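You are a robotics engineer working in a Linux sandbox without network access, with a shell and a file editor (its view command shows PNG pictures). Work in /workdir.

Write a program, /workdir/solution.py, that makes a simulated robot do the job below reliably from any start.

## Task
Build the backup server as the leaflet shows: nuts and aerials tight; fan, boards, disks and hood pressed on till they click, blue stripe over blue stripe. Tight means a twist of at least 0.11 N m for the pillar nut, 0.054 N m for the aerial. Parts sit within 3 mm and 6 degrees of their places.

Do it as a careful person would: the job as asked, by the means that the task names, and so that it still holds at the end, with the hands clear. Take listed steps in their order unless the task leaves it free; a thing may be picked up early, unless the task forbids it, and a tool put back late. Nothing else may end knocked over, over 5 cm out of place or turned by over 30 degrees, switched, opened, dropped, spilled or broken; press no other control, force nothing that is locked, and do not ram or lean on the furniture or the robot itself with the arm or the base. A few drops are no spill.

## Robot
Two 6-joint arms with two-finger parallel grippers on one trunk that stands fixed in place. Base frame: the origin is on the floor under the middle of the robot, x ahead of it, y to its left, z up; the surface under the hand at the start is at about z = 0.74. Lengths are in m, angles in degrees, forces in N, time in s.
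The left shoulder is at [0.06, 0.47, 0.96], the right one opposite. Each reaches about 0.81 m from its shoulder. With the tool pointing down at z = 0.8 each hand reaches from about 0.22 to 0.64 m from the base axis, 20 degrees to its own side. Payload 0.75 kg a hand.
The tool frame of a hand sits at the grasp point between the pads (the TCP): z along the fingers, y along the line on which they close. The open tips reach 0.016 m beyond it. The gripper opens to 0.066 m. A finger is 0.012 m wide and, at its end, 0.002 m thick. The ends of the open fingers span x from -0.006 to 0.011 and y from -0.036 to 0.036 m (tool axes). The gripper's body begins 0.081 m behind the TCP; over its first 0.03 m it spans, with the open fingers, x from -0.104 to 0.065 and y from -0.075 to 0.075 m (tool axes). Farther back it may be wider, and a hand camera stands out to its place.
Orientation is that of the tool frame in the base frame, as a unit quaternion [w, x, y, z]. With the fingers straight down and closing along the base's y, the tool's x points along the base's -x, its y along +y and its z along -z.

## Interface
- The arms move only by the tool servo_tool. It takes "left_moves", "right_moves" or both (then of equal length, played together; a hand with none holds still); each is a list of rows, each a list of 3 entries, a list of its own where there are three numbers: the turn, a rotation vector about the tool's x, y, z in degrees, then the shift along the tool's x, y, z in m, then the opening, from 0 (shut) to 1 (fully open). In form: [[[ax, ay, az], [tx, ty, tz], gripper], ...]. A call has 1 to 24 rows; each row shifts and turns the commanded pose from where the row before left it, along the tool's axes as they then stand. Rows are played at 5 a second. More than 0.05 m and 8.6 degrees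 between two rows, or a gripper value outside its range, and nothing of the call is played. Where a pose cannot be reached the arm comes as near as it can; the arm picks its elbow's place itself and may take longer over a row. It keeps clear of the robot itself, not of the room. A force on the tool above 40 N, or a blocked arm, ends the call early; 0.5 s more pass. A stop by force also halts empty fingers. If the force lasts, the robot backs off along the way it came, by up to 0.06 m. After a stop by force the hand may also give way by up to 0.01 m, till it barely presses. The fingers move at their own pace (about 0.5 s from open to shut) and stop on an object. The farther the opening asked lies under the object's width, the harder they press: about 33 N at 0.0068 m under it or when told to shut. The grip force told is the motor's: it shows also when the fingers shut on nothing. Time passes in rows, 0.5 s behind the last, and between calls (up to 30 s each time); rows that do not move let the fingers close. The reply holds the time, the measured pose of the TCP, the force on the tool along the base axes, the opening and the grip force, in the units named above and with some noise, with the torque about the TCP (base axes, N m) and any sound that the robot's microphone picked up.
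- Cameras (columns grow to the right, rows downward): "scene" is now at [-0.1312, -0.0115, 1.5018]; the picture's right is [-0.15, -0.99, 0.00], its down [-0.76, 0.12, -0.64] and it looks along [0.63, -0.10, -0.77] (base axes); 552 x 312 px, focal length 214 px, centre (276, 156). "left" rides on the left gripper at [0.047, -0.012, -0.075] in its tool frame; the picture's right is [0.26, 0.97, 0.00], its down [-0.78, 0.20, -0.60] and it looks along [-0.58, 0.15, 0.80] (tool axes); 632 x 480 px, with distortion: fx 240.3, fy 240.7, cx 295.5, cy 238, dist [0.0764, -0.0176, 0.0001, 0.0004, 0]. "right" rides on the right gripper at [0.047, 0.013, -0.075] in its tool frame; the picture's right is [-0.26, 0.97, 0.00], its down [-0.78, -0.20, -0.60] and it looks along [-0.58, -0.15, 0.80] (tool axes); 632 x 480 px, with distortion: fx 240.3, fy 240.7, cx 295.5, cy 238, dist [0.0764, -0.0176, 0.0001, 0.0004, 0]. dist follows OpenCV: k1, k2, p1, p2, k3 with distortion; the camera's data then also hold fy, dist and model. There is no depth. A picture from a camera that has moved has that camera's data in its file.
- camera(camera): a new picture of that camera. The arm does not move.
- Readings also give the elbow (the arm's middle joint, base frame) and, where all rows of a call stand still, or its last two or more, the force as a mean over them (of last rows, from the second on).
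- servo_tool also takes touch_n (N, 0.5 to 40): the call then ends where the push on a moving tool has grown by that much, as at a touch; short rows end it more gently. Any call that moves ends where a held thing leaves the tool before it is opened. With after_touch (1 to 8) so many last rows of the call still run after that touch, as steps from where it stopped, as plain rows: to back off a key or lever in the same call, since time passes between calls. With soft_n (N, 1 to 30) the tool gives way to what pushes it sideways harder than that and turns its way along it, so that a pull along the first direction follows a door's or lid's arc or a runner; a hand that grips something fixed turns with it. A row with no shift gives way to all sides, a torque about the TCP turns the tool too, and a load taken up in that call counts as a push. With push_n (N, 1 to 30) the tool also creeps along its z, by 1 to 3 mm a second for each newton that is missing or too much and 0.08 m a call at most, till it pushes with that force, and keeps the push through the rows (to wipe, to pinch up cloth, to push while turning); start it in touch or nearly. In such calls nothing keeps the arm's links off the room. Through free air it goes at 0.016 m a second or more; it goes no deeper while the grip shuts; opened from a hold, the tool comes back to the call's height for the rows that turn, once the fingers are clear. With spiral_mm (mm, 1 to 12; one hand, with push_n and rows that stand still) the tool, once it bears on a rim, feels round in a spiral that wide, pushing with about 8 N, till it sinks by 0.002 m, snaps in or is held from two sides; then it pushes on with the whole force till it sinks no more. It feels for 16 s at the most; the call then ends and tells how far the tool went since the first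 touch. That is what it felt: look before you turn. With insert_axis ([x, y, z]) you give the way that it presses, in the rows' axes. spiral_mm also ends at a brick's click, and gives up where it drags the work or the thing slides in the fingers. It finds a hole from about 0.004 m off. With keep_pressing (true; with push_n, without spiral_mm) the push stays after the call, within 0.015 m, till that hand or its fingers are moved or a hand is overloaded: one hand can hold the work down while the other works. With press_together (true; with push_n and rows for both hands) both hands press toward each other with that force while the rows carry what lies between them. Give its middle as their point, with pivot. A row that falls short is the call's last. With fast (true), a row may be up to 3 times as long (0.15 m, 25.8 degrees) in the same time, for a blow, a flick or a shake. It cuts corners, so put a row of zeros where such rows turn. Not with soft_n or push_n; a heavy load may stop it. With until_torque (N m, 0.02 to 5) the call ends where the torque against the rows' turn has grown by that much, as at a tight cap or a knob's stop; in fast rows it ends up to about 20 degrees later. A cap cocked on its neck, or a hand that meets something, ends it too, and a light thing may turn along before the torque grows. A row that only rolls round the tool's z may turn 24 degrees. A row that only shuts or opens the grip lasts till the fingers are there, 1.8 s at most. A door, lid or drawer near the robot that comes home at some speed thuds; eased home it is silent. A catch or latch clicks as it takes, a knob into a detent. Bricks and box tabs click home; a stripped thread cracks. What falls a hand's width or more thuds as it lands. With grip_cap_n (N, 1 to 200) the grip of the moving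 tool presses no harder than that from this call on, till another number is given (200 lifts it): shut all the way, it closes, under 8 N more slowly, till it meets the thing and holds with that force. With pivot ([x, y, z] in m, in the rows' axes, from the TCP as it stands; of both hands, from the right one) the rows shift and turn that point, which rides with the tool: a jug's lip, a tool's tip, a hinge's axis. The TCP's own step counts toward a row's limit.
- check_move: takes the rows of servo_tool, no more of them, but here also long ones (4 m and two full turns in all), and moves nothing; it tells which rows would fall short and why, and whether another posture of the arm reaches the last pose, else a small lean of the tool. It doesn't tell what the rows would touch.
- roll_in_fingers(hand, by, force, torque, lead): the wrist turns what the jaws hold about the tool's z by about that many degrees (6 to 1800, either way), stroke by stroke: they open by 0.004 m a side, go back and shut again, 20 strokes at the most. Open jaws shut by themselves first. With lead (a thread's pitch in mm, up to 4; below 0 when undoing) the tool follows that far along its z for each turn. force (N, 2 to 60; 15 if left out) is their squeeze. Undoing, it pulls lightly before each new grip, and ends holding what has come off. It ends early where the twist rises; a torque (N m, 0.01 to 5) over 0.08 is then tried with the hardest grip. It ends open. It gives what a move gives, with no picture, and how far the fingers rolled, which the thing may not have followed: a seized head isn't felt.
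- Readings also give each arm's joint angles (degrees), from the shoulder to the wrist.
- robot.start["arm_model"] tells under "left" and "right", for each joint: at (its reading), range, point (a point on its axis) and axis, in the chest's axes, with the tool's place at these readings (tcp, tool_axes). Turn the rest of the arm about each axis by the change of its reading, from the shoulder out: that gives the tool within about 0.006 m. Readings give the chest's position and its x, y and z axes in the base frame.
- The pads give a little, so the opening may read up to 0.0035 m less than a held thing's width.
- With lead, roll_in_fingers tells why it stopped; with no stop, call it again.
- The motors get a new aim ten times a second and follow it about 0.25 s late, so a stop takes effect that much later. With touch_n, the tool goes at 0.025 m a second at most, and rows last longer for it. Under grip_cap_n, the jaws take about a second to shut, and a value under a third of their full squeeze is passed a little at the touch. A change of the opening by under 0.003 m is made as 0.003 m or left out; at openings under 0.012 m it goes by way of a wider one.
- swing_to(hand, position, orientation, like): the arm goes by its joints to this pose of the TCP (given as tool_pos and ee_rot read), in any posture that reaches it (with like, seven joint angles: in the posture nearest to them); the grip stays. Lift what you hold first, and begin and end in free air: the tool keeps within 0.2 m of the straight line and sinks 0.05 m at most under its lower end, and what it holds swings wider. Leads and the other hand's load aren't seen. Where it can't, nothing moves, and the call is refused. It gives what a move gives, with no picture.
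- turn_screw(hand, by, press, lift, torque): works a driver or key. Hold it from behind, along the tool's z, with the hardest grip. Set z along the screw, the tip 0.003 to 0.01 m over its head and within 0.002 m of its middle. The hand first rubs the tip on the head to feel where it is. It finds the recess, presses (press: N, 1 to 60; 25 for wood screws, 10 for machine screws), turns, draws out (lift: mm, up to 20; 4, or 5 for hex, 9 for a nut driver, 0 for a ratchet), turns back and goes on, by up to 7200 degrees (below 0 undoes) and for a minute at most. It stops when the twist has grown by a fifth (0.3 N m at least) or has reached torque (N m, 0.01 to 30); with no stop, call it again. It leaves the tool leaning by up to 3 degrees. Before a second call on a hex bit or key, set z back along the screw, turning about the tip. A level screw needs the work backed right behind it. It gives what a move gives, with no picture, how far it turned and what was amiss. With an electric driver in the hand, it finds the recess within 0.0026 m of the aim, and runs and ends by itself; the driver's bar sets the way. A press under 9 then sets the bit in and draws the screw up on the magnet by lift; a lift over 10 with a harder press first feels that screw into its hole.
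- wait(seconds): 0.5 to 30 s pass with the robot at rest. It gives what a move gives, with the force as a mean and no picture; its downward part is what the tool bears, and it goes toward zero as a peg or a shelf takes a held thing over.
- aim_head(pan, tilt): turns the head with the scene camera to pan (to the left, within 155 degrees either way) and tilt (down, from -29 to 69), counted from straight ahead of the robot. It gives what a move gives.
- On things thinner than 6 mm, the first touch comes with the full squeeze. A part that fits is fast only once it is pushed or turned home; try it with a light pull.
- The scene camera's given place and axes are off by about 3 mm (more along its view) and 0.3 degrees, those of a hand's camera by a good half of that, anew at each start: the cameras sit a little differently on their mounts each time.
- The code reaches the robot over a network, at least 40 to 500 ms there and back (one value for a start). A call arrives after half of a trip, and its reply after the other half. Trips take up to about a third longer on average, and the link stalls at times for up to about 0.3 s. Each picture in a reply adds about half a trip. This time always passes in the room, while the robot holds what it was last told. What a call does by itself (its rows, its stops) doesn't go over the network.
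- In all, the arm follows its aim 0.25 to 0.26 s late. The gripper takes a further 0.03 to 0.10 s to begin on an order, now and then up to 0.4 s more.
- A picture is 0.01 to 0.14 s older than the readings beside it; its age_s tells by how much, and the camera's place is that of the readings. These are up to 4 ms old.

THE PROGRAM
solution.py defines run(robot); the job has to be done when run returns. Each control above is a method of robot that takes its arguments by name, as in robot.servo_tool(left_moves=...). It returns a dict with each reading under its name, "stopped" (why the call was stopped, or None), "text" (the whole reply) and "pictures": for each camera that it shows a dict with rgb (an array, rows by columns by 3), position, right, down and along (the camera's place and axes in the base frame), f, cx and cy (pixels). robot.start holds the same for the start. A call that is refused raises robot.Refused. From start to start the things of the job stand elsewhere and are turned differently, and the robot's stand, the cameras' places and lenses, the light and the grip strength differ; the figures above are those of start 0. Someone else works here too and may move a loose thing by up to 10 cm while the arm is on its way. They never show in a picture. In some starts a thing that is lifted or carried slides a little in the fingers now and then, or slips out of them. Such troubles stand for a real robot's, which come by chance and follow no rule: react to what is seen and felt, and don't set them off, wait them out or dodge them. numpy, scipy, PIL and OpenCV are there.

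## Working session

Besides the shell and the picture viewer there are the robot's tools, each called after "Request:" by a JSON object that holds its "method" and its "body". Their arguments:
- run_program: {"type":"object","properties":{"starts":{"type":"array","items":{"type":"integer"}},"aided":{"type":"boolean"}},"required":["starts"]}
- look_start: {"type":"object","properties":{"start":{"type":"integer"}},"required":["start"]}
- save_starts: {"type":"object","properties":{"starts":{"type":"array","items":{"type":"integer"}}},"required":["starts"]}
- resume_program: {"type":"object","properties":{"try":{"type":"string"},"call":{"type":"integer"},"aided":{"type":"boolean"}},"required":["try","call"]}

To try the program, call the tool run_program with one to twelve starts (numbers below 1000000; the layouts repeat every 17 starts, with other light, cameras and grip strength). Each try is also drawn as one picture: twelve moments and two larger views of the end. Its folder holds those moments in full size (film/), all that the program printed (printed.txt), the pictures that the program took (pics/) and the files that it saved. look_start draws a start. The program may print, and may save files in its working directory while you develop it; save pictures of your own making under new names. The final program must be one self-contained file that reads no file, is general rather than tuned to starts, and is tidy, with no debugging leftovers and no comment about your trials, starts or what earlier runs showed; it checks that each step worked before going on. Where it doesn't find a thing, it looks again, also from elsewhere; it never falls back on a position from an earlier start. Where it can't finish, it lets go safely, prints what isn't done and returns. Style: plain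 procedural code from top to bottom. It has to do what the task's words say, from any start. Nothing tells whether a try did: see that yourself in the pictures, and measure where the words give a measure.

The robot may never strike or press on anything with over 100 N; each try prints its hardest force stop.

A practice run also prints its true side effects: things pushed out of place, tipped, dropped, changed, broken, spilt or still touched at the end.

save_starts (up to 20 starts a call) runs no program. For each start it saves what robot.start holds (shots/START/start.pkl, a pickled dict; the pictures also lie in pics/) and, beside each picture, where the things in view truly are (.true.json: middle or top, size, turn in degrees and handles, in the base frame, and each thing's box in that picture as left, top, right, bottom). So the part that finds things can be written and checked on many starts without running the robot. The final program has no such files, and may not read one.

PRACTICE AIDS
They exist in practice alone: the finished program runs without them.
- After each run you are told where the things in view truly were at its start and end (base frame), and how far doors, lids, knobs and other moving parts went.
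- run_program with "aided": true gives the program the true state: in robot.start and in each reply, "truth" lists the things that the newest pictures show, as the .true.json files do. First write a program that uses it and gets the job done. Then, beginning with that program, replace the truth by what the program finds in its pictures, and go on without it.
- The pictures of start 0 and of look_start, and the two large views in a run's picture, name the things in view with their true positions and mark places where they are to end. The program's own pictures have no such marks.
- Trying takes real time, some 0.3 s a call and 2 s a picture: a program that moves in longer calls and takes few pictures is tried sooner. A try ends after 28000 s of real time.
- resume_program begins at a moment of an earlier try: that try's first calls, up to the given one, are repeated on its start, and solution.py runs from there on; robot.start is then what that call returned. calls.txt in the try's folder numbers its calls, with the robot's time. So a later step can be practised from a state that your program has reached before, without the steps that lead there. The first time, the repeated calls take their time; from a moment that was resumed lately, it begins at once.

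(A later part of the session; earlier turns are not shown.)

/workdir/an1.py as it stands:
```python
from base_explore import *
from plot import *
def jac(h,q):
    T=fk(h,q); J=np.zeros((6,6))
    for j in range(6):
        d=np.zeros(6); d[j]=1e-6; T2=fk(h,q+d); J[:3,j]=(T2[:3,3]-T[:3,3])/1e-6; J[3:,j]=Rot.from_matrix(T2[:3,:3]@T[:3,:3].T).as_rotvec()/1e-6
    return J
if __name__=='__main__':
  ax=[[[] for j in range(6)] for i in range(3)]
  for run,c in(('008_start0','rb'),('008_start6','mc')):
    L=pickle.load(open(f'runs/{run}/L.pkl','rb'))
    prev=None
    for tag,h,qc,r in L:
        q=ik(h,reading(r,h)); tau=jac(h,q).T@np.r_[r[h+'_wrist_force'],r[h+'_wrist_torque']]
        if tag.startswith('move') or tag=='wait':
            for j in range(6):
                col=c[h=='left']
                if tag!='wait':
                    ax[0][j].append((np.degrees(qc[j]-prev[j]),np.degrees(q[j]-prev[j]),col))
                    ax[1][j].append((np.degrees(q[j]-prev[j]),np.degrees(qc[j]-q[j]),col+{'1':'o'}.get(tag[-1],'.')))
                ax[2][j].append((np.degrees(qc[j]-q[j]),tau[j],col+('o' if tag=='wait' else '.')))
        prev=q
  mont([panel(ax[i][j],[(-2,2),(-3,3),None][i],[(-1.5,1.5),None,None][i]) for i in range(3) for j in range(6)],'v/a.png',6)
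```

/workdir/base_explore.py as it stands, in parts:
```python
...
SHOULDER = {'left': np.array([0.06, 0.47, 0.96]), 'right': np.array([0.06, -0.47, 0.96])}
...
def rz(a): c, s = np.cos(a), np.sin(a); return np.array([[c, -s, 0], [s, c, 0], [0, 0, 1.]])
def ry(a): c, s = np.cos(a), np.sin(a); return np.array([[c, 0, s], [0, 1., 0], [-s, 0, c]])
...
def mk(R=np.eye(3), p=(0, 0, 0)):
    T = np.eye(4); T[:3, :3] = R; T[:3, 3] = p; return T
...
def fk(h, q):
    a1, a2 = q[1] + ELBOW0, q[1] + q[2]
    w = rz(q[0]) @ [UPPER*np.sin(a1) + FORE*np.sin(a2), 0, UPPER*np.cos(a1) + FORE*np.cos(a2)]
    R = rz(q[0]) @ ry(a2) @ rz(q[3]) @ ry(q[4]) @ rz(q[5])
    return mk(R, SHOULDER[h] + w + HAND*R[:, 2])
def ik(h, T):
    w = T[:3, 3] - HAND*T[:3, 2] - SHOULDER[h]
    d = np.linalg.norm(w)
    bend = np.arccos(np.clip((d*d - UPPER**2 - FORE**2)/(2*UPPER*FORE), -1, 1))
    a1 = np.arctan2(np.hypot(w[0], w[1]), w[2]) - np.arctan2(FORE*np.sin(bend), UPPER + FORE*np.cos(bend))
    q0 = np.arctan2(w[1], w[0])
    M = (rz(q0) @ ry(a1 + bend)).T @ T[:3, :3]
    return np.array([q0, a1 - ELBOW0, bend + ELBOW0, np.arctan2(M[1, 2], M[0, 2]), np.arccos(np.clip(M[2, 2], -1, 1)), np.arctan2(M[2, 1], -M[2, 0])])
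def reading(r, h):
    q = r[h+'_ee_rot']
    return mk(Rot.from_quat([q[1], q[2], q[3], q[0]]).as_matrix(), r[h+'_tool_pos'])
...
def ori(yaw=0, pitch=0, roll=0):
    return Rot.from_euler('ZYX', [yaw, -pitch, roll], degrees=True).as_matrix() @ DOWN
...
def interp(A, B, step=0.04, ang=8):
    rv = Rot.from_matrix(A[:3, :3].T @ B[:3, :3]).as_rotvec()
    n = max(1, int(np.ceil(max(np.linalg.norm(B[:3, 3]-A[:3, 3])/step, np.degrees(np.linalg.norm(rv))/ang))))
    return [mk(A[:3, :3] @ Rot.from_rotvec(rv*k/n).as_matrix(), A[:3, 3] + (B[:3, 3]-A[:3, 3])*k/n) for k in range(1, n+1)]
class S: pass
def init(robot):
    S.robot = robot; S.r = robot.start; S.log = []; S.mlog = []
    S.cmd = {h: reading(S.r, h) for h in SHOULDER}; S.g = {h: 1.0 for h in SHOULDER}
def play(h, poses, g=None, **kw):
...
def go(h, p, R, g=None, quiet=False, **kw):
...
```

View /workdir/v/a.png

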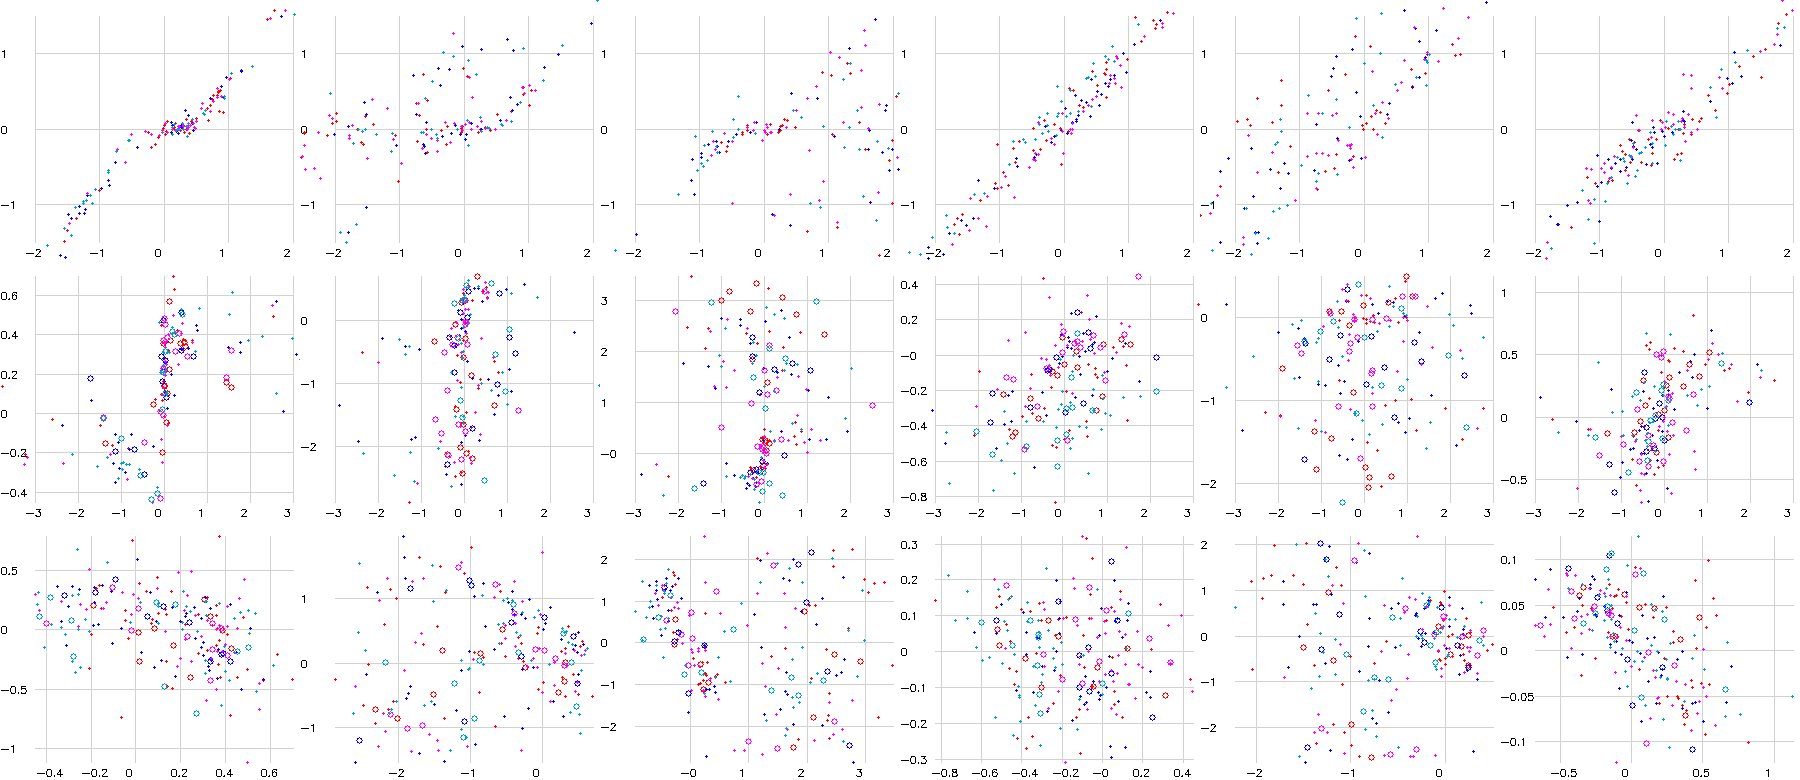

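```bash
cd /workdir && python3 - <<'E'
from an1 import *
np.set_printoptions(precision=2,suppress=True,linewidth=220,formatter={'float':lambda x:'%5.2f'%x})
L=pickle.load(open('runs/008_start0/L.pkl','rb'))
prev=None
for k,(tag,h,qc,r) in enumerate(L[:57]):
    q=ik(h,reading(r,h)); tau=jac(h,q).T@np.r_[r[h+'_wrist_force'],r[h+'_wrist_torque']]
    ja=np.delete(r[h+'_joint angles'],2)
    if prev is not None and (k<10 or k>26): print(tag.ljust(6),'dq',np.degrees(q-prev),'c-q',np.degrees(qc-q),'tau',tau,'ja-q',ja-np.degrees(q),[v[:20] for kk,v in r.items() if 'reach' in kk] or '')
    prev=q
E
```

```text
move2  dq [-0.82 -0.20  0.13  3.12  1.90 -0.70] c-q [-0.18 -1.36  2.39  0.29 -1.09 -0.16] tau [ 0.35 -0.85 -1.21  0.13 -1.05  0.07] ja-q [ 0.04  0.25 -0.42 -0.01  0.26 -0.04] 
wait   dq [ 0.01  0.02 -0.07  0.16  0.09 -0.11] c-q [-0.19 -1.38  2.46  0.13 -1.18 -0.05] tau [ 0.20  0.20 -0.27  0.01 -0.52  0.06] ja-q [ 0.03  0.23 -0.35  0.13  0.27 -0.03] 
move1  dq [ 0.12  0.20  1.40 -1.14 -1.15 -1.31] c-q [ 0.57 -2.18  2.33 -0.44 -1.38 -0.13] tau [-0.43  0.59 -0.16 -0.09 -0.64  0.05] ja-q [ 0.01 -0.07  0.16  0.06 -0.08 -0.02] 
move2  dq [ 0.10 -0.09 -0.08 -0.45 -2.30  1.97] c-q [ 0.32 -0.98  1.14 -0.30 -1.15  0.20] tau [ 0.27  1.80  2.03  0.09  1.50 -0.06] ja-q [ 0.00  0.01  0.03  0.01  0.01 -0.09] 
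move2  dq [ 0.27  0.34 -1.30  0.06  2.30 -0.65] c-q [ 0.41 -1.07  2.45 -0.21 -1.47 -0.54] tau [-0.04  1.39  2.22 -0.07  2.03  0.05] ja-q [ 0.03  0.17 -0.37 -0.04  0.31 -0.14] 
move2  dq [-2.58  0.70  0.45  1.38  0.72 -0.01] c-q [-0.03 -0.65  2.07  0.05 -1.00  0.23] tau [-0.07 -0.99 -0.84 -0.01 -0.45 -0.01] ja-q [ 0.02  0.07 -0.02  0.08  0.09 -0.03] 
move2  dq [ 0.31  0.38 -0.15 -0.95  0.09  1.41] c-q [ 0.42 -0.94  2.14 -0.35 -1.51  0.37] tau [-0.72  0.16  0.90 -0.23  1.14 -0.08] ja-q [ 0.01 -0.11  0.23  0.03 -0.19 -0.04] 
wait   dq [-0.00 -0.08  0.18  0.03 -0.26 -0.01] c-q [ 0.42 -0.86  1.96 -0.38 -1.24  0.38] tau [-0.16  0.14  0.75 -0.02  0.94 -0.07] ja-q [ 0.01 -0.03  0.05 -0.00 -0.03 -0.03] 
move4  dq [ 0.45  0.06  0.43 -0.73 -0.58 -0.14] c-q [ 0.32 -1.46  1.63 -0.33 -0.75 -0.40] tau [-0.18  0.57 -0.13 -0.01 -0.60  0.03] ja-q [ 0.07  0.21 -0.39 -0.07  0.25 -0.10] 
move1  dq [-0.01  0.72 -0.99  0.89 -1.11 -0.44] c-q [ 0.36 -1.35  2.99 -0.23 -1.84  0.10] tau [ 0.20  1.10  1.52  0.05  1.33  0.05] ja-q [ 0.04  0.08 -0.12 -0.03  0.07 -0.02] 
base   dq [ 3.55 -55.27 91.88 -17.85 -50.51 44.32] c-q [ 0.31 -0.72  0.63 -0.56 -0.09  0.42] tau [-0.06 -0.25 -1.68 -0.22 -0.87 -0.02] ja-q [-0.00  0.04 -0.00  0.12  0.09 -0.24] 
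move2  dq [ 0.11 -0.31  0.71 -0.47 -0.36 -0.22] c-q [-0.05 -0.26  0.33  0.43  0.20 -0.45] tau [ 0.08  0.02 -0.86 -0.08 -0.54  0.02] ja-q [-0.01  0.06 -0.02  0.19  0.05 -0.12] 
wait   dq [-0.06 -0.02  0.11  0.12 -0.04 -0.11] c-q [ 0.01 -0.23  0.22  0.31  0.25 -0.34] tau [-0.02 -0.06 -1.12 -0.12 -0.63  0.07] ja-q [ 0.05  0.08 -0.03  0.07  0.09 -0.11] 
move4  dq [-0.07 -0.16 -0.03  0.54  0.25 -0.32] c-q [ 0.10 -0.56  0.28 -0.46 -0.06  0.60] tau [ 0.44  0.30 -0.47  0.15 -0.52  0.04] ja-q [ 0.12  0.05  0.00 -0.07  0.04  0.02] 
move1  dq [ 0.12 -0.69  0.12 -0.15 -0.80  1.06] c-q [ 0.22 -0.33  0.19 -0.12  0.08  0.52] tau [ 0.04  0.40 -0.48 -0.16 -0.45 -0.09] ja-q [-0.00  0.04 -0.02  0.08  0.04 -0.14] 
move4  dq [-1.19  0.03 -0.18  0.72  0.73 -0.45] c-q [-0.16 -0.05 -0.48 -0.08  0.23 -0.07] tau [ 0.38  0.55  1.09  0.31  0.38  0.04] ja-q [-0.11  0.01  0.06  0.16 -0.09 -0.19] 
move4  dq [-0.06 -0.05  0.02  0.52  0.05  0.10] c-q [ 0.45  0.02  0.47 -0.38 -0.07  0.46] tau [-0.40 -0.30 -0.75 -0.27 -0.34  0.00] ja-q [-0.05  0.06 -0.06  0.14  0.07 -0.09] 
move1  dq [ 0.48  0.02  0.04 -0.79 -0.00  0.60] c-q [ 0.36  0.32  0.21 -0.24  0.15  0.42] tau [ 0.01 -0.53 -0.90 -0.14 -0.25 -0.03] ja-q [-0.03  0.03  0.00  0.12 -0.03 -0.09] 
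wait   dq [ 0.06  0.00  0.04 -0.03 -0.03  0.08] c-q [ 0.31  0.31  0.17 -0.22  0.18  0.34] tau [ 0.26 -0.29 -0.53  0.04 -0.24  0.01] ja-q [ 0.01  0.03 -0.04  0.15 -0.01 -0.17] 
move4  dq [-0.01  0.11 -0.05  0.12 -0.01 -0.07] c-q [ 0.16  0.55 -0.29 -0.43 -0.01  0.49] tau [-0.50  0.34  1.69 -0.05  0.98 -0.04] ja-q [ 0.02  0.02  0.01  0.03 -0.10 -0.10] 
move4  dq [ 2.55  0.46 -2.22 -4.19 -0.56  2.57] c-q [ 0.49  0.45 -0.45 -0.40 -0.04  0.29] tau [-0.34  0.44  1.39  0.12  0.69  0.01] ja-q [-0.03 -0.04  0.03  0.12 -0.03 -0.27] 
move2  dq [ 0.01  0.01  0.74  1.44  0.80 -2.59] c-q [-0.02 -0.05  0.60 -0.06 -0.05 -0.02] tau [ 0.75 -0.40 -0.95  0.16 -0.54  0.02] ja-q [-0.04 -0.05 -0.01  0.18 -0.03 -0.18] 
move2  dq [-0.11 -0.02  0.86  0.41 -0.22 -0.30] c-q [ 0.02 -0.32  0.43  0.24  0.01 -0.35] tau [ 0.39  0.07 -0.81  0.01 -0.50 -0.03] ja-q [ 0.06 -0.03  0.03 -0.04  0.09 -0.08] 
move1  dq [ 0.05 -0.00 -0.23  1.33 -0.34 -0.34] c-q [-0.04 -0.58 -0.33  0.09 -0.09 -0.25] tau [ 0.16  1.11  0.79  0.17  0.03 -0.01] ja-q [ 0.02 -0.02 -0.04  0.03  0.03 -0.13] 
wait   dq [-0.06 -0.03 -0.07  0.11 -0.02 -0.14] c-q [ 0.02 -0.56 -0.26 -0.02 -0.07 -0.11] tau [-0.27  0.52  0.56 -0.04  0.20  0.02] ja-q [ 0.08  0.00  0.03  0.02  0.05  0.01] 
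move2  dq [ 3.34  0.56 -0.30  1.16 -4.31 -0.05] c-q [ 0.48  0.37 -0.28  0.04 -0.15  0.36] tau [ 0.11  0.56  1.61  0.12  0.77 -0.06] ja-q [ 0.04  0.05 -0.06  0.06  0.17  0.06] 
move1  dq [-1.35  0.03 -0.05 -0.28  1.12  0.44] c-q [-0.15 -0.29  0.28 -0.09  0.26  0.24] tau [ 0.18  0.30 -0.79  0.05 -0.65  0.05] ja-q [-0.01  0.01 -0.02  0.03  0.05 -0.08] 
move2  dq [-3.76 -2.37 -0.07  1.48  0.98  0.69] c-q [ 0.14 -0.51  0.13 -0.37  0.00  0.82] tau [ 0.13  0.10 -0.99 -0.18 -0.62 -0.10] ja-q [-0.05 -0.01  0.05  0.26 -0.04 -0.37] 
move1  dq [-0.25 -0.20 -0.02  0.76  0.98 -0.48] c-q [ 0.05 -0.07 -0.23 -0.31  0.51  0.29] tau [ 0.32  0.45  0.09  0.13 -0.19  0.02] ja-q [ 0.00 -0.01  0.07 -0.00 -0.02  0.01] 
move1  dq [ 0.07 -0.05  0.04 -1.40  0.56 -0.14] c-q [ 0.10  0.28  0.25 -0.22  0.19  0.02] tau [ 0.13 -0.22 -0.73  0.09 -0.41  0.09] ja-q [-0.07  0.04  0.03  0.10  0.02 -0.15] 
wait   dq [-0.07  0.05 -0.05  0.08  0.14 -0.13] c-q [ 0.17  0.23  0.30 -0.30  0.05  0.16] tau [-0.13 -0.46 -0.96 -0.10 -0.41  0.05] ja-q [-0.00 -0.01  0.08  0.02 -0.12 -0.02] 
move4  dq [-0.20 -0.02  0.12 -0.21  0.22 -0.34] c-q [ 0.07  0.43  0.25 -0.83  0.03  0.54] tau [ 0.08 -0.18 -0.10  0.14 -0.02  0.10] ja-q [-0.00  0.01 -0.03  0.12  0.06 -0.18] 
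move2  dq [ 0.22  0.24  0.74 -1.27  0.97  0.47] c-q [ 0.70  0.51  0.17 -0.42  0.45  0.53] tau [-0.42 -0.48 -0.97 -0.24 -0.32  0.03] ja-q [-0.02  0.08 -0.08  0.09  0.09 -0.05] 
move2  dq [ 0.24  0.51 -0.07 -0.17  0.16 -0.33] c-q [ 0.63  0.53 -0.27 -0.52 -0.05  0.15] tau [-0.21  0.25  1.41  0.12  0.74  0.04] ja-q [-0.05 -0.03  0.09  0.06 -0.07 -0.11] 
move1  dq [-0.04  0.31  0.06  1.55 -0.53  0.84] c-q [-0.20  0.70  0.05  0.06  0.08  0.33] tau [-0.04 -0.52 -0.38 -0.15  0.03 -0.05] ja-q [-0.01  0.06 -0.06  0.01 -0.05 -0.05] 
move2  dq [-0.03  0.19  0.04 -0.26  0.07  0.14] c-q [ 0.07  0.32 -0.30 -0.51  0.27  0.45] tau [ 0.05  0.23  0.25  0.15  0.09  0.08] ja-q [ 0.02  0.06 -0.10  0.18  0.09 -0.19] 
wait   dq [-0.02  0.00 -0.02  0.01  0.02 -0.03] c-q [ 0.08  0.32 -0.27 -0.52  0.25  0.47] tau [ 0.01  0.01 -0.04  0.06  0.01  0.04] ja-q [-0.06  0.06 -0.08  0.07  0.07 -0.16] 
move2  dq [-0.05 -0.00 -0.02  0.00  0.07 -0.41] c-q [ 0.36  0.26  0.26 -0.48 -0.02  0.57] tau [-0.14  0.17  0.70  0.08  0.33  0.06] ja-q [-0.02  0.07 -0.06  0.07  0.10  0.05] 
base   dq [-109.21 55.63 -89.56 17.56 48.01 -71.32] c-q [-0.14 -0.30  0.07 -0.10 -0.25  0.33] tau [ 0.42  1.79  2.37  0.15  1.93 -0.06] ja-q [106.79  0.03 -0.00 -0.10 -0.01 27.66] 
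```

```bash
cd /workdir && cat base_explore.py > solution.py && cat >> solution.py <<'E'
def swing(h,T):
    qq=Rot.from_matrix(T[:3,:3]).as_quat()
    S.r=S.robot.swing_to(hand=h,position=T[:3,3].tolist(),orientation=[qq[3],*qq[:3]]); S.cmd[h]=T
def run(robot):
    init(robot)
    rng=np.random.default_rng(3)
    L=[]
    def rec(tag,h): L.append((tag,h,ik(h,S.cmd[h]),{k:v for k,v in S.r.items() if k not in('pictures','truth')}))
    for h,o,park in (('right','left',[0.28,0.40,1.05]),('left','right',[0.28,-0.40,1.05])):
        swing(o,mk(ori(),park))
        sg=1 if h=='right' else -1
        swing(h,mk(ori(),[0.3,-0.1*sg,1.0]))
        for p,R in (([0.36,-0.01*sg,0.90],ori(sg*40)),([0.3,-0.2*sg,0.92],ori(sg*10,20)),([0.40,0.03*sg,0.90],ori(sg*80,-5,25*sg))):
            if not go(h,p,R,quiet=True): continue
            rec('base',h)
            q0=ik(h,S.cmd[h]); q=q0.copy()
            for n in range(18):
                amp=rng.choice([0.3,0.8,2.0])
                qn=q0+0.7*(q-q0)+np.radians(rng.normal(0,amp,6))*[1,.7,.7,1,1,1]
                if qn[2]<0.55: qn[2]=0.55
                k=max(rng.choice([1,2,4]),int(np.abs(qn-q).max()/np.radians(2.5))+1)
                play(h,[fk(h,q+(qn-q)*(i+1)/k) for i in range(k)]); q=qn; rec('move%d'%k,h)
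                if n%5==0: S.r=robot.wait(seconds=2.0); rec('wait',h)
        go(h,[0.3,-0.2*sg,1.0],ori(),quiet=True)
    pickle.dump(L,open('L.pkl','wb'))
E
```

```text
(no output)
```

Request:
{"method": "run_program", "body": {"starts": [0,23]}}

```text
start 0: the program ran to its end; ended at 143 s after 98 calls; force stops 0; side effects: none; picture: runs/009_start0/film.png
truly, at the start (base frame, m): server case middle [0.513, -0.009, 0.757], turned -96.0 degrees; processor middle [0.313, -0.097, 0.764], turned -91.0 degrees; heat sink middle [0.309, 0.056, 0.753], turned -94.0 degrees; pillar nut middle [0.382, -0.076, 0.747], turned 24.0 degrees; pillar nut middle [0.234, -0.302, 0.747], turned -164.0 degrees; cooling fan middle [0.331, -0.012, 0.746], turned -92.0 degrees; memory module middle [0.359, 0.196, 0.769], turned -85.0 degrees; memory module middle [0.363, 0.153, 0.769], turned -85.0 degrees; wireless card middle [0.298, 0.17, 0.77], turned -85.0 degrees; hard disk middle [0.476, 0.206, 0.789], turned -85.0 degrees; hard disk middle [0.479, 0.162, 0.789], turned -85.0 degrees; server hood middle [0.461, -0.218, 0.792], turned -2.0 degrees; aerial middle [0.312, -0.234, 0.796], turned -91.0 degrees; aerial middle [0.311, -0.279, 0.796], turned -91.0 degrees; slotted holder middle [0.41, 0.178, 0.754], turned -85.0 degrees; peg holder middle [0.312, -0.184, 0.751], turned -91.0 degrees
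truly, at the end (base frame, m): server case middle [0.513, -0.009, 0.757], turned -96.0 degrees; processor middle [0.313, -0.097, 0.764], turned -91.0 degrees; heat sink middle [0.309, 0.056, 0.753], turned -94.0 degrees; pillar nut middle [0.382, -0.076, 0.747], turned 24.0 degrees; pillar nut middle [0.234, -0.302, 0.747], turned -164.0 degrees; cooling fan middle [0.331, -0.012, 0.746], turned -92.0 degrees; memory module middle [0.359, 0.196, 0.769], turned -85.0 degrees; memory module middle [0.363, 0.153, 0.769], turned -85.0 degrees; wireless card middle [0.298, 0.17, 0.77], turned -85.0 degrees; hard disk middle [0.476, 0.206, 0.789], turned -85.0 degrees; hard disk middle [0.479, 0.162, 0.789], turned -85.0 degrees; server hood middle [0.461, -0.218, 0.792], turned -2.0 degrees; aerial middle [0.312, -0.234, 0.796], turned -91.0 degrees; aerial middle [0.311, -0.279, 0.796], turned -91.0 degrees; slotted holder middle [0.41, 0.178, 0.754], turned -85.0 degrees; webcam middle [0.375, 0.375, 0.749], turned -6.0 degrees
truly, parts that move: brown pizza box left front ear turns from 90 (shut) to 0 (open) degrees: -0 at the start, -0 to -0 on the way, -0 at the end
skip [0.4, 0.03, 0.9] 0.668
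skip [0.4, -0.03, 0.9] 0.668

start 23: the program ran to its end; ended at 141 s after 98 calls; force stops 0; side effects: none; picture: runs/009_start23/film.png
truly, at the start (base frame, m): server case middle [0.448, 0.027, 0.757], turned -95.0 degrees; processor middle [0.224, -0.019, 0.764], turned -93.0 degrees; heat sink middle [0.301, 0.097, 0.753], turned 161.0 degrees; pillar nut middle [0.301, 0.011, 0.747], turned 133.0 degrees; pillar nut middle [0.276, -0.096, 0.747], turned 67.0 degrees; cooling fan middle [0.321, -0.05, 0.746], turned 87.0 degrees; memory module middle [0.324, 0.255, 0.769], turned -95.0 degrees; memory module middle [0.321, 0.211, 0.769], turned -95.0 degrees; wireless card middle [0.26, 0.239, 0.77], turned -95.0 degrees; hard disk middle [0.441, 0.244, 0.789], turned -95.0 degrees; hard disk middle [0.437, 0.201, 0.789], turned -95.0 degrees; server hood middle [0.438, -0.192, 0.792], turned 7.0 degrees; aerial middle [0.216, -0.156, 0.796], turned -93.0 degrees; aerial middle [0.214, -0.201, 0.796], turned -93.0 degrees; peg holder middle [0.219, -0.106, 0.751], turned -93.0 degrees; slotted holder middle [0.372, 0.228, 0.754], turned -95.0 degrees
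truly, at the end (base frame, m): server case middle [0.448, 0.027, 0.757], turned -95.0 degrees; processor middle [0.224, -0.019, 0.764], turned -93.0 degrees; heat sink middle [0.301, 0.097, 0.753], turned 161.0 degrees; pillar nut middle [0.276, -0.096, 0.747], turned 67.0 degrees; cooling fan middle [0.321, -0.05, 0.746], turned 87.0 degrees; memory module middle [0.324, 0.255, 0.769], turned -95.0 degrees; memory module middle [0.321, 0.211, 0.769], turned -95.0 degrees; wireless card middle [0.26, 0.239, 0.77], turned -95.0 degrees; hard disk middle [0.441, 0.244, 0.789], turned -95.0 degrees; hard disk middle [0.437, 0.201, 0.789], turned -95.0 degrees; server hood middle [0.438, -0.192, 0.792], turned 7.0 degrees; aerial middle [0.216, -0.156, 0.796], turned -93.0 degrees; aerial middle [0.214, -0.201, 0.796], turned -93.0 degrees; slotted holder middle [0.372, 0.228, 0.754], turned -95.0 degrees; webcam middle [0.325, 0.425, 0.749], turned -6.0 degrees; usb hub middle [0.455, 0.43, 0.748], turned 5.0 degrees
truly, parts that move: brown pizza box inner wall turns from 90 (shut) to 0 (open) degrees: -0 at the start, -0 to -0 on the way, -0 at the end
skip [0.4, 0.03, 0.9] 0.668
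skip [0.4, -0.03, 0.9] 0.668
```

```bash
cd /workdir && sed -i "s/008_start0/009_start0/; s/008_start6/009_start23/" an1.py && python3 an1.py
```

```text
(no output)
```

View /workdir/v/a.png

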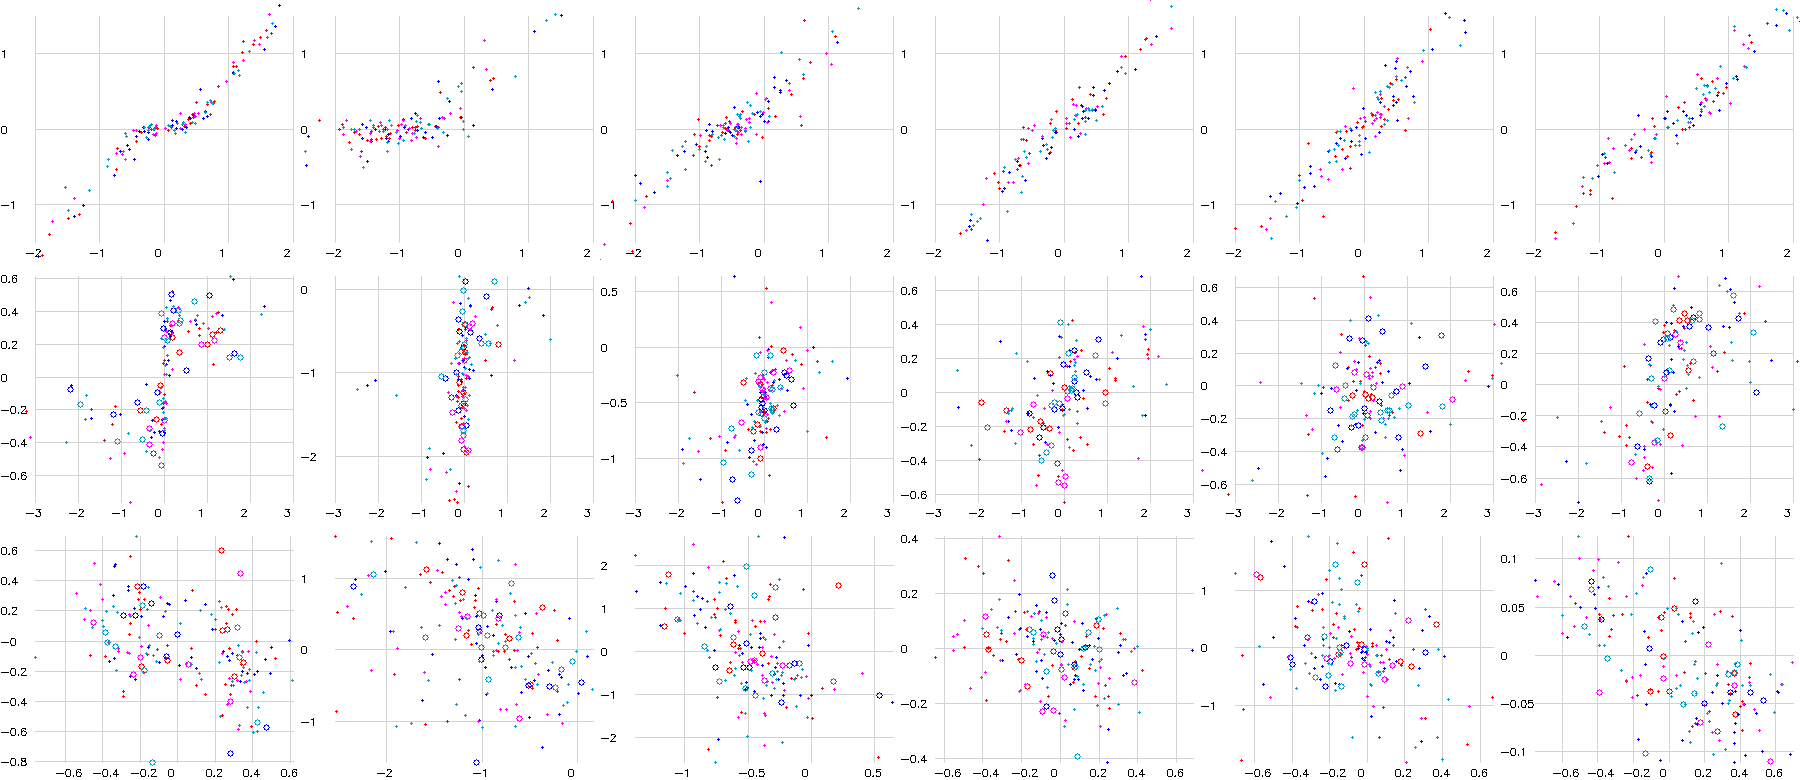

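```bash
cd /workdir && cat > an2.py <<'E'
from an1 import *
from scipy.optimize import least_squares
np.set_printoptions(precision=2,suppress=True,linewidth=220,formatter={'float':lambda x:'%5.2f'%x})
Zv=np.array([0,0,1.])
def grav(q):
    R0=rz(q[0]); e=R0@ry(q[1])@[0.0595,0,0.3]; R2=R0@ry(q[1]+q[2]); w=e+R2@[0,0,0.3]; R3=R2@rz(q[3]); R4=R3@ry(q[4]); R5=R4@rz(q[5])
    ms=[(0.8,e*0.7,1),(0.75,e+(w-e)*0.55,2),(0.95,w+R5@[0,0,0.085],4)]
    ax=[Zv,R0[:,1],R0[:,1],R2[:,2],R3[:,1],R4[:,2]]; pt=[0*Zv,0*Zv,e,w,w,w]
    return np.array([sum(m*np.cross(c-pt[j],-9.81*Zv)@ax[j] for m,c,k in ms if k>=j or (k==4)) for j in range(6)])
D=[]
for run in('009_start0','009_start23'):
    L=pickle.load(open(f'runs/{run}/L.pkl','rb'))
    for tag,h,qc,r in L:
        q=ik(h,reading(r,h))
        if tag!='base': D.append((tag,h,qc,q,prev,grav(q),jac(h,q),r,pc))
        prev=q; pc=qc
if __name__=='__main__':
  def pred(x,d):
    tag,h,qc,q,prev,g,J,r,pc=d
    e=np.degrees(qc-prev)+x[:6]*g; band=x[6:12]+x[12:18]*np.abs(g)
    ins=np.clip(e,-band,band)
    return prev+np.radians(e-ins+ins*x[18:24]*(2 if tag=='wait' else 1))
  def res(x): return np.array([np.degrees(pred(x,d)-d[3]) for d in D])
  r=least_squares(lambda x:np.r_[res(x).ravel(),0.01*x],np.r_[[0.15]*6,[0.3]*6,[0]*6,[0.1]*6],loss='soft_l1',f_scale=0.1)
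  print(r.x.reshape(4,6)); R=res(r.x); print(R.std(0))
  TS=np.array([d[6]@np.radians(e)*[1000,1000,1000,57.3,57.3,57.3] for d,e in zip(D,R)]); print(TS.std(0))
  for d,e,t in list(zip(D,R,TS))[:44]: print(d[0].ljust(6),'dc',np.degrees(d[2]-d[8]),'dq',np.degrees(d[3]-d[4]),'res',e,t)
E
python3 an2.py
```

```text
[[ 0.00  0.15  0.14  0.67  0.72  0.00]
 [ 0.34  0.32 -0.13  0.23  0.08  0.36]
 [-0.00  0.06  0.15 -0.06 -0.25  0.00]
 [ 0.03  0.02  0.10  0.16 -0.68  0.03]]
[ 0.10  0.13  0.21  0.16  0.23  0.20]
[ 0.71  0.75  0.92  0.19  0.15  0.16]
move3  dc [-5.11  0.59 -0.79 -0.91 -0.43 -4.04] dq [-5.42  0.65 -0.96 -0.57 -0.37 -4.58] res [ 0.26  0.31 -0.39 -0.18  0.23  0.29] [-1.18  1.52 -0.94 -0.23 -0.05 -0.00]
wait   dc [ 0.00  0.00  0.00  0.00  0.00  0.00] dq [-0.01  0.13 -0.26 -0.00  0.13 -0.01] res [ 0.01  0.20 -0.18 -0.22 -0.20  0.01] [ 1.25  0.53 -0.99  0.01 -0.28  0.03]
move1  dc [ 1.27  0.52  0.29  0.17  0.04  1.01] dq [ 1.02  0.81 -0.15 -0.32  0.10  0.56] res [-0.13 -0.11  0.12  0.28 -0.11  0.07] [ 0.18 -0.12  0.41  0.25  0.16 -0.23]
move4  dc [ 1.03 -0.23  0.10  0.51  0.06  0.92] dq [ 1.16 -0.04  0.07  0.20  0.01  1.24] res [-0.25  0.05 -0.08  0.24  0.01 -0.26] [ 1.39 -0.75 -0.11  0.16  0.19 -0.03]
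move4  dc [ 1.00 -0.37  0.08  0.23  0.68  0.55] dq [ 0.82  0.02  0.16  0.41 -0.02  0.41] res [-0.07 -0.02 -0.16  0.06  0.53 -0.12] [-0.28 -1.21  1.02 -0.26  0.26  0.03]
move1  dc [ 1.34 -0.65 -0.07  0.71  0.36  0.54] dq [ 1.31  0.06 -0.49  0.96  1.32  0.36] res [-0.04 -0.07  0.46 -0.20 -0.43  0.07] [ 0.70 -0.91 -1.74 -0.08 -0.19 -0.08]
move1  dc [-0.71  0.26 -0.08 -0.71 -0.13  0.52] dq [-0.17 -0.05 -0.07 -0.54 -0.05  0.47] res [ 0.07  0.04  0.09  0.01 -0.29  0.11] [-0.27  0.86 -0.89  0.13 -0.08 -0.04]
wait   dc [ 0.00  0.00  0.00  0.00  0.00  0.00] dq [-0.06 -0.06 -0.05  0.03 -0.05  0.08] res [ 0.05  0.05  0.10 -0.08 -0.18  0.04] [-0.07  0.24 -0.98 -0.02 -0.09  0.02]
move4  dc [ 0.03 -0.03  0.13  0.42  0.05  0.21] dq [-0.01 -0.07  0.19  0.07 -0.03  0.24] res [ 0.00  0.06 -0.15 -0.04 -0.15 -0.00] [ 0.69  0.82  0.10  0.17 -0.16  0.01]
move2  dc [-0.07 -1.32  0.92  1.04 -0.62 -1.48] dq [ 0.02 -0.34  0.05  1.05 -0.19 -0.87] res [-0.03 -0.30  0.67 -0.06 -0.57  0.08] [ 0.16 -0.62 -0.63  0.13 -0.17 -0.12]
move2  dc [-1.63  0.76  0.10 -1.75  0.05 -0.24] dq [-1.68 -0.18  1.44 -1.38 -1.16 -0.39] res [ 0.13  0.17 -0.67 -0.04  0.63  0.23] [-0.59  1.05  1.88 -0.13  0.03 -0.10]
move4  dc [-3.22 -1.14  0.79  2.40 -4.33 -0.39] dq [-3.20 -0.22 -0.11  1.95 -3.14 -0.26] res [ 0.12 -0.28  0.22  0.02 -0.52  0.11] [-0.15  1.69  1.54  0.46 -0.35 -0.01]
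move4  dc [ 1.33  1.38 -1.11 -0.35  0.44  1.85] dq [ 0.83 -0.06  0.13 -0.03 -0.52  1.40] res [-0.03  0.06 -0.18  0.00  0.45 -0.14] [-0.31 -0.86  0.29 -0.26  0.20  0.12]
wait   dc [ 0.00  0.00  0.00  0.00  0.00  0.00] dq [ 0.03 -0.05  0.01 -0.06 -0.06 -0.07] res [-0.01  0.06 -0.20  0.03  0.22  0.08] [ 0.01 -0.00  0.45 -0.05  0.08 -0.09]
move1  dc [ 1.12 -0.89  0.83  0.07  1.75  1.08] dq [ 1.13 -0.01  0.23  0.01  1.81  1.15] res [-0.07 -0.00 -0.20 -0.01  0.18 -0.14] [ 0.68 -0.18  1.08  0.02 -0.02  0.08]
move2  dc [-0.20 -0.78 -1.48  2.19 -2.30 -1.35] dq [-0.02 -0.16 -1.63  1.91 -1.32 -0.81] res [ 0.02 -0.30  0.61  0.09 -0.53  0.01] [-0.60 -0.01 -0.22  0.22 -0.06 -0.04]
move4  dc [ 1.59  1.38 -1.66 -4.67  1.30  2.68] dq [ 1.27 -0.12 -1.25 -3.98  0.68  1.88] res [ 0.07  0.13  0.21 -0.19 -0.11  0.11] [-0.36 -0.44 -2.34 -0.28 -0.02 -0.02]
move2  dc [ 1.10 -0.28  0.99 -0.29  2.56 -2.14] dq [ 1.22  0.04  0.17 -0.49  2.43 -1.38] res [-0.05 -0.04  0.14  0.01 -0.02  0.04] [ 0.14 -0.66 -0.41 -0.06  0.05 -0.09]
move3  dc [ 0.11  1.01  0.60  5.38  3.15  3.08] dq [ 0.12  0.49  0.67  5.12  3.46  2.37] res [-0.06 -0.30  0.07 -0.15 -0.36  0.06] [ 1.68  0.46  2.34  0.39 -0.46 -0.13]
wait   dc [ 0.00  0.00  0.00  0.00  0.00  0.00] dq [ 0.03  0.18 -0.28  0.05  0.35  0.04] res [-0.01 -0.15  0.40 -0.04 -0.46  0.03] [ 0.27 -0.02 -0.65  0.15 -0.15 -0.07]
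move1  dc [ 0.20 -0.18  0.22 -2.02 -0.44 -0.52] dq [ 0.19 -0.10  0.45 -1.93 -0.62  0.03] res [-0.09  0.10  0.11  0.10 -0.31 -0.03] [ 0.66  0.18 -1.54  0.14  0.03 -0.08]
move4  dc [-1.72 -1.12  0.10  0.55  3.44 -1.08] dq [-1.19  0.11  0.27  0.26  2.99 -0.86] res [ 0.04 -0.13 -0.06  0.02 -0.09 -0.04] [ 0.05  0.87  1.49  0.25 -0.14  0.08]
move2  dc [ 0.12  0.99  0.42  1.09 -0.86 -0.15] dq [ 0.15 -0.12  0.88  0.45 -0.94  0.68] res [-0.01  0.12 -0.02 -0.12  0.16 -0.45] [ 0.15 -0.66 -0.65 -0.42  0.01  0.43]
wait   dc [ 0.00  0.00  0.00  0.00  0.00  0.00] dq [ 0.01  0.02  0.01  0.13  0.02 -0.07] res [ 0.01 -0.01  0.06 -0.11 -0.04  0.07] [ 0.04 -0.23 -0.14 -0.04 -0.06  0.02]
move4  dc [ 0.41 -0.16 -0.19 -0.46  0.40 -0.16] dq [ 0.20  0.01 -0.02  0.02  0.26 -0.31] res [ 0.20 -0.01  0.04 -0.36  0.13  0.31] [-0.40 -0.16  0.03 -0.22 -0.17  0.07]
move1  dc [-0.02  0.27 -0.12 -0.36 -0.21 -0.31] dq [ 0.36  0.03 -0.01 -0.79  0.08  0.14] res [-0.18 -0.02  0.02  0.07 -0.08 -0.15] [ 0.72 -0.50  0.02  0.05  0.01 -0.06]
move2  dc [ 0.52 -0.32  0.15  0.01  0.31 -1.03] dq [ 0.33  0.02 -0.04  0.07  0.18 -1.03] res [ 0.02 -0.02  0.06 -0.09 -0.04  0.01] [-0.04 -0.18 -0.08 -0.03 -0.06  0.06]
move2  dc [-0.22 -0.67 -0.35 -0.74 -0.16  1.18] dq [ 0.02 -0.03  0.00 -0.71 -0.24  0.49] res [-0.01 -0.13 -0.01 -0.02  0.19  0.01] [-0.02 -0.55  0.74 -0.06 -0.02 -0.07]
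move2  dc [-0.29  0.14  0.16  0.65 -0.47  0.40] dq [-0.01 -0.13  0.02  0.16 -0.36  0.63] res [ 0.00  0.11 -0.01  0.11  0.08 -0.21] [-0.38 -0.21 -0.80 -0.18  0.16  0.12]
wait   dc [ 0.00  0.00  0.00  0.00  0.00  0.00] dq [ 0.03  0.01 -0.06 -0.01  0.07  0.13] res [-0.04 -0.03  0.08  0.15 -0.08 -0.12] [-0.30 -0.12 -0.24  0.07  0.10  0.02]
move2  dc [ 0.11  1.10  1.49  2.02  0.61  3.24] dq [ 0.01  0.15  1.23  1.96  0.38  3.10] res [-0.01 -0.09  0.01  0.17  0.07 -0.20] [-0.40 -0.08  0.34  0.02  0.10  0.07]
move4  dc [-0.23 -0.23 -0.59 -0.02  0.42 -0.30] dq [-0.05  0.03  0.05  0.55  0.66 -0.12] res [ 0.04 -0.03 -0.07 -0.39 -0.18  0.12] [ 1.21  0.73  0.85  0.09 -0.39  0.19]
move1  dc [-0.43 -0.24  0.12 -1.13  0.29 -0.87] dq [-0.26  0.04 -0.05 -1.33  0.20 -0.37] res [-0.14 -0.04  0.03  0.17 -0.09 -0.18] [ 0.24 -0.24 -0.02  0.11  0.08 -0.04]
move4  dc [-1.32  1.20 -1.23 -2.24 -1.52 -2.98] dq [-1.39  0.67 -0.90 -1.95 -1.29 -3.28] res [-0.06 -0.08 -0.06 -0.11 -0.13  0.12] [ 0.93  0.45  0.95  0.22 -0.20 -0.07]
move4  dc [ 1.23 -0.53  0.39  1.66  0.57  0.45] dq [ 0.56 -0.03  0.10  1.19  0.03  0.28] res [-0.05  0.03 -0.10 -0.01  0.25 -0.28] [ 0.29 -0.50  0.24 -0.24  0.04  0.15]
wait   dc [ 0.00  0.00  0.00  0.00  0.00  0.00] dq [ 0.04 -0.00  0.01 -0.01  0.01  0.04] res [-0.02  0.00 -0.03  0.06  0.21 -0.05] [-0.16 -0.53  0.00 -0.14  0.10 -0.07]
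move2  dc [-0.45 -0.30 -0.45  0.05  0.18  0.50] dq [ 0.04  0.05 -0.35  0.39  0.60  0.02] res [-0.05 -0.06  0.13 -0.34 -0.18  0.03] [ 0.79 -0.58  0.01 -0.05 -0.26  0.16]
move1  dc [-0.49 -0.17 -0.26 -0.31  0.16 -0.10] dq [-0.54 -0.01 -0.23 -0.15  0.04 -0.01] res [ 0.12 -0.01  0.11 -0.14 -0.05  0.02] [-0.59 -0.03 -0.41 -0.10 -0.05  0.19]
move1  dc [ 0.07 -0.36 -0.32 -0.12 -0.28  0.38] dq [-0.09 -0.30 -0.07 -0.33 -0.27  0.58] res [ 0.08  0.00 -0.12  0.08  0.11 -0.25] [-0.26  0.70  0.51 -0.04  0.02  0.25]
move2  dc [-1.26 -0.13  0.16 -0.87  0.59 -0.44] dq [-1.14 -0.13 -0.09 -0.59  0.39 -0.38] res [ 0.15  0.00  0.05 -0.20  0.14  0.37] [-0.60 -0.27 -0.20 -0.14 -0.04 -0.14]
move2  dc [ 0.60 -0.20  0.20 -0.14  0.17  0.28] dq [ 0.08 -0.15  0.02 -0.14  0.13  0.36] res [ 0.01 -0.05 -0.02 -0.20  0.18 -0.35] [ 0.26 -0.59  0.49 -0.31 -0.11  0.40]
wait   dc [ 0.00  0.00  0.00  0.00  0.00  0.00] dq [-0.01 -0.14  0.05 -0.11  0.01 -0.07] res [ 0.03  0.07 -0.06 -0.12  0.15  0.07] [ 0.11 -0.22 -0.13 -0.18 -0.02 -0.01]
move4  dc [-0.03 -0.16 -0.20  1.66  0.10 -0.83] dq [ 0.03 -0.14 -0.10  1.20  0.40 -0.92] res [-0.02  0.06  0.07  0.01 -0.11  0.46] [-0.05 -0.11 -0.70  0.14  0.05 -0.43]
move4  dc [ 0.49  0.42  0.14 -0.19  0.06  0.21] dq [ 0.36  0.02 -0.01  0.23 -0.09 -0.00] res [ 0.09 -0.03  0.01 -0.23  0.07  0.01] [-0.00 -0.09  0.25 -0.16 -0.14  0.18]
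```

```bash
cd /workdir && python3 - <<'E'
from an1 import *
np.set_printoptions(precision=2,suppress=True,linewidth=220,formatter={'float':lambda x:'%5.2f'%x})
def qj(r,h):
    a=np.radians(np.delete(r[h+'_joint angles'],2))
    return a*([-1,1,1,-1,1,-1] if h=='left' else 1)
for run in('009_start0','009_start23'):
    L=pickle.load(open(f'runs/{run}/L.pkl','rb'))
    seg=[]
    for tag,h,qc,r in L+[('base',None,None,None)]:
        if tag=='base':
            if seg: A=np.array(seg); print(run,hh,'mean',A.mean(0),'sd',A.std(0))
            seg=[]
            if h is None: break
        q=qj(r,h); T=fk(h,q); M=reading(r,h); hh=h
        e=SHOULDER[h]+rz(q[0])@ry(q[1])@[0.0595,0,0.3]
        seg.append(np.r_[(M-T)[:3,3]*1000,np.degrees(Rot.from_matrix(M[:3,:3]@T[:3,:3].T).as_rotvec()),(r[h+'_elbow']-e)*1000])
    print(r if 0 else '', L[0][3]['chest position'],L[0][3]['chest axes'],L[-1][3]['chest position'],L[-1][3]['chest axes'])
    # still arm noise
    for h,sl in (('left',slice(0,40)),('right',slice(50,90))):
        print(h,np.std([l[3][h+'_tool_pos'] for l in L[sl][20:]],0)*1000,np.std([l[3][h+'_ee_rot'] for l in L[sl][20:]],0)*1000,np.std([l[3][h+'_joint angles'] for l in L[sl][20:]],0),np.std([l[3][h+'_wrist_force'] for l in L[sl][20:]],0))
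print(open('runs/006_start6/pics/'+sorted(os.listdir('runs/006_start6/pics'))[8]).read()[:900])
E
```

```text
009_start0 right mean [ 0.03  0.12 -0.01  0.02 -0.06 -0.04  0.07  0.13  0.02] sd [ 0.21  0.22  0.42  0.08  0.07  0.07  0.31  0.42  0.31]
009_start0 right mean [ 0.06  0.15  0.09  0.03 -0.05 -0.03 -0.09  0.03  0.19] sd [ 0.18  0.24  0.23  0.05  0.05  0.07  0.27  0.27  0.23]
009_start0 left mean [ 0.09 -0.07 -0.03 -0.03 -0.01  0.07  0.07 -0.18 -0.10] sd [ 0.26  0.20  0.29  0.05  0.06  0.06  0.39  0.34  0.30]
009_start0 left mean [ 0.11 -0.00  0.09 -0.03 -0.06  0.04  0.14  0.00  0.04] sd [ 0.21  0.22  0.25  0.05  0.05  0.05  0.34  0.33  0.20]
 [0.0001, 0.0, 0.9599] [[1.0, 0.0, 0.0], [0.0, 1.0, 0.0], [0.0, 0.0, 1.0]] [0.0001, 0.0, 0.9599] [[1.0, 0.0, 0.0], [0.0, 1.0, 0.0], [0.0, 0.0, 1.0]]
left [ 0.05  0.08  0.09] [ 0.30  0.00  0.00  0.00] [ 0.04  0.03  0.00  0.00  0.00  0.00  0.02] [ 0.51  0.45  0.54]
right [ 0.14  0.09  0.21] [ 0.40  0.00  0.00  0.00] [ 0.05  0.04  0.00  0.00  0.00  0.00  0.00] [ 0.45  0.55  0.53]
009_start23 right mean [ 0.09 -0.02  0.07  0.03 -0.05 -0.04  0.08 -0.02  0.08] sd [ 0.30  0.26  0.37  0.06  0.06  0.06  0.27  0.32  0.30]
009_start23 right mean [-0.01  0.13  0.12  0.04 -0.05 -0.05 -0.04  0.14  0.20] sd [ 0.21  0.26  0.24  0.06  0.07  0.07  0.29  0.29  0.26]
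009_start23 left mean [ 0.07 -0.07 -0.04 -0.02 -0.05  0.04 -0.13 -0.06 -0.04] sd [ 0.21  0.22  0.34  0.08  0.05  0.06  0.30  0.29  0.35]
009_start23 left mean [ 0.03 -0.07  0.11 -0.03 -0.05  0.02  0.05 -0.00 -0.02] sd [ 0.26  0.26  0.28  0.08  0.06  0.05  0.24  0.33  0.29]
 [-0.0001, -0.0001, 0.96] [[1.0, 0.0, 0.0], [0.0, 1.0, 0.0], [0.0, 0.0, 1.0]] [-0.0001, -0.0001, 0.96] [[1.0, 0.0, 0.0], [0.0, 1.0, 0.0], [0.0, 0.0, 1.0]]
left [ 0.05  0.17  0.08] [ 0.46  0.00  0.00  0.46] [ 0.04  0.04  0.00  0.00  0.05  0.00  0.00] [ 0.38  0.55  0.51]
right [ 0.05  0.07  0.07] [ 0.50  0.00  0.00  0.00] [ 0.00  0.03  0.00  0.00  0.00  0.00  0.04] [ 0.42  0.55  0.56]
{"position": [0.3574, 0.0411, 0.8991], "right": [0.3525, 0.9202, 0.1704], "down": [0.5318, -0.3468, 0.7726], "along": [0.77, -0.1817, -0.6116], "f": 240.3, "cx": 295.5, "cy": 238.0, "fy": 240.7, "dist": [0.0764, -0.0176, 0.0001, 0.0004, 0], "model": "radial", "age_s": 0.037}
```

```bash
cd /workdir && cat >> base_explore.py <<'E'
def swing(h,T):
    qq=Rot.from_matrix(T[:3,:3]).as_quat()
    S.r=S.robot.swing_to(hand=h,position=T[:3,3].tolist(),orientation=[qq[3],*qq[:3]]); S.cmd[h]=T
E
cat base_explore.py > solution.py && cat >> solution.py <<'E'
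def run(robot):
    init(robot)
    L=[]
    def rec(tag,h):
        L.append((tag,h,ik(h,S.cmd[h]),{k:v for k,v in S.r.items() if k not in('pictures','truth')}))
        if S.r['stopped']: print(tag,S.r['stopped'])
    h='left'
    swing(h,mk(ori(),[0.27,0.29,0.90]))
    go(h,[0.27,0.29,0.79],ori(),g=0.02,quiet=True); rec('base',h)
    def to(p,R=ori()):
        T=mk(R,p); play(h,interp(S.cmd[h],T,0.01,3)+[T]*4); rec('press',h)
    for z in np.arange(0.78,0.735,-0.005): to([0.27,0.29,z])
    for d in ([6,0],[-6,0],[0,6],[0,-6],[0,0]): to([0.27+d[0]*.001,0.29+d[1]*.001,0.74])
    for R in (ori(3),ori(-3),ori(0,2),ori(0,-2),ori(0,0,2),ori(0,0,-2),ori()): to([0.27,0.29,0.74],R)
    to([0.27,0.29,0.73]); to([0.27,0.29,0.72])
    to([0.27,0.29,0.80])
    T=mk(ori(),[0.27,0.29,0.74])
    play(h,interp(S.cmd[h],T,0.005),touch_n=4); rec('touch',h); print(S.r['text'][:330])
    S.r=robot.servo_tool(left_moves=[[[0,0,0],[0,0,0],0.02]]*4); rec('still',h); print(S.r['left_tool_pos'],S.r['left_wrist_force'])
    S.r=robot.servo_tool(left_moves=[[[0,0,0],[0,0,-0.01],0.02]]*4+[[[0,0,0],[0,0,0],0.02]]*4); rec('up',h); print(S.r['left_tool_pos'],S.r['left_wrist_force'])
    swing(h,mk(ori(),[0.27,0.29,0.90]))
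    pickle.dump(L,open('L.pkl','wb'))
E
```

```text
(no output)
```

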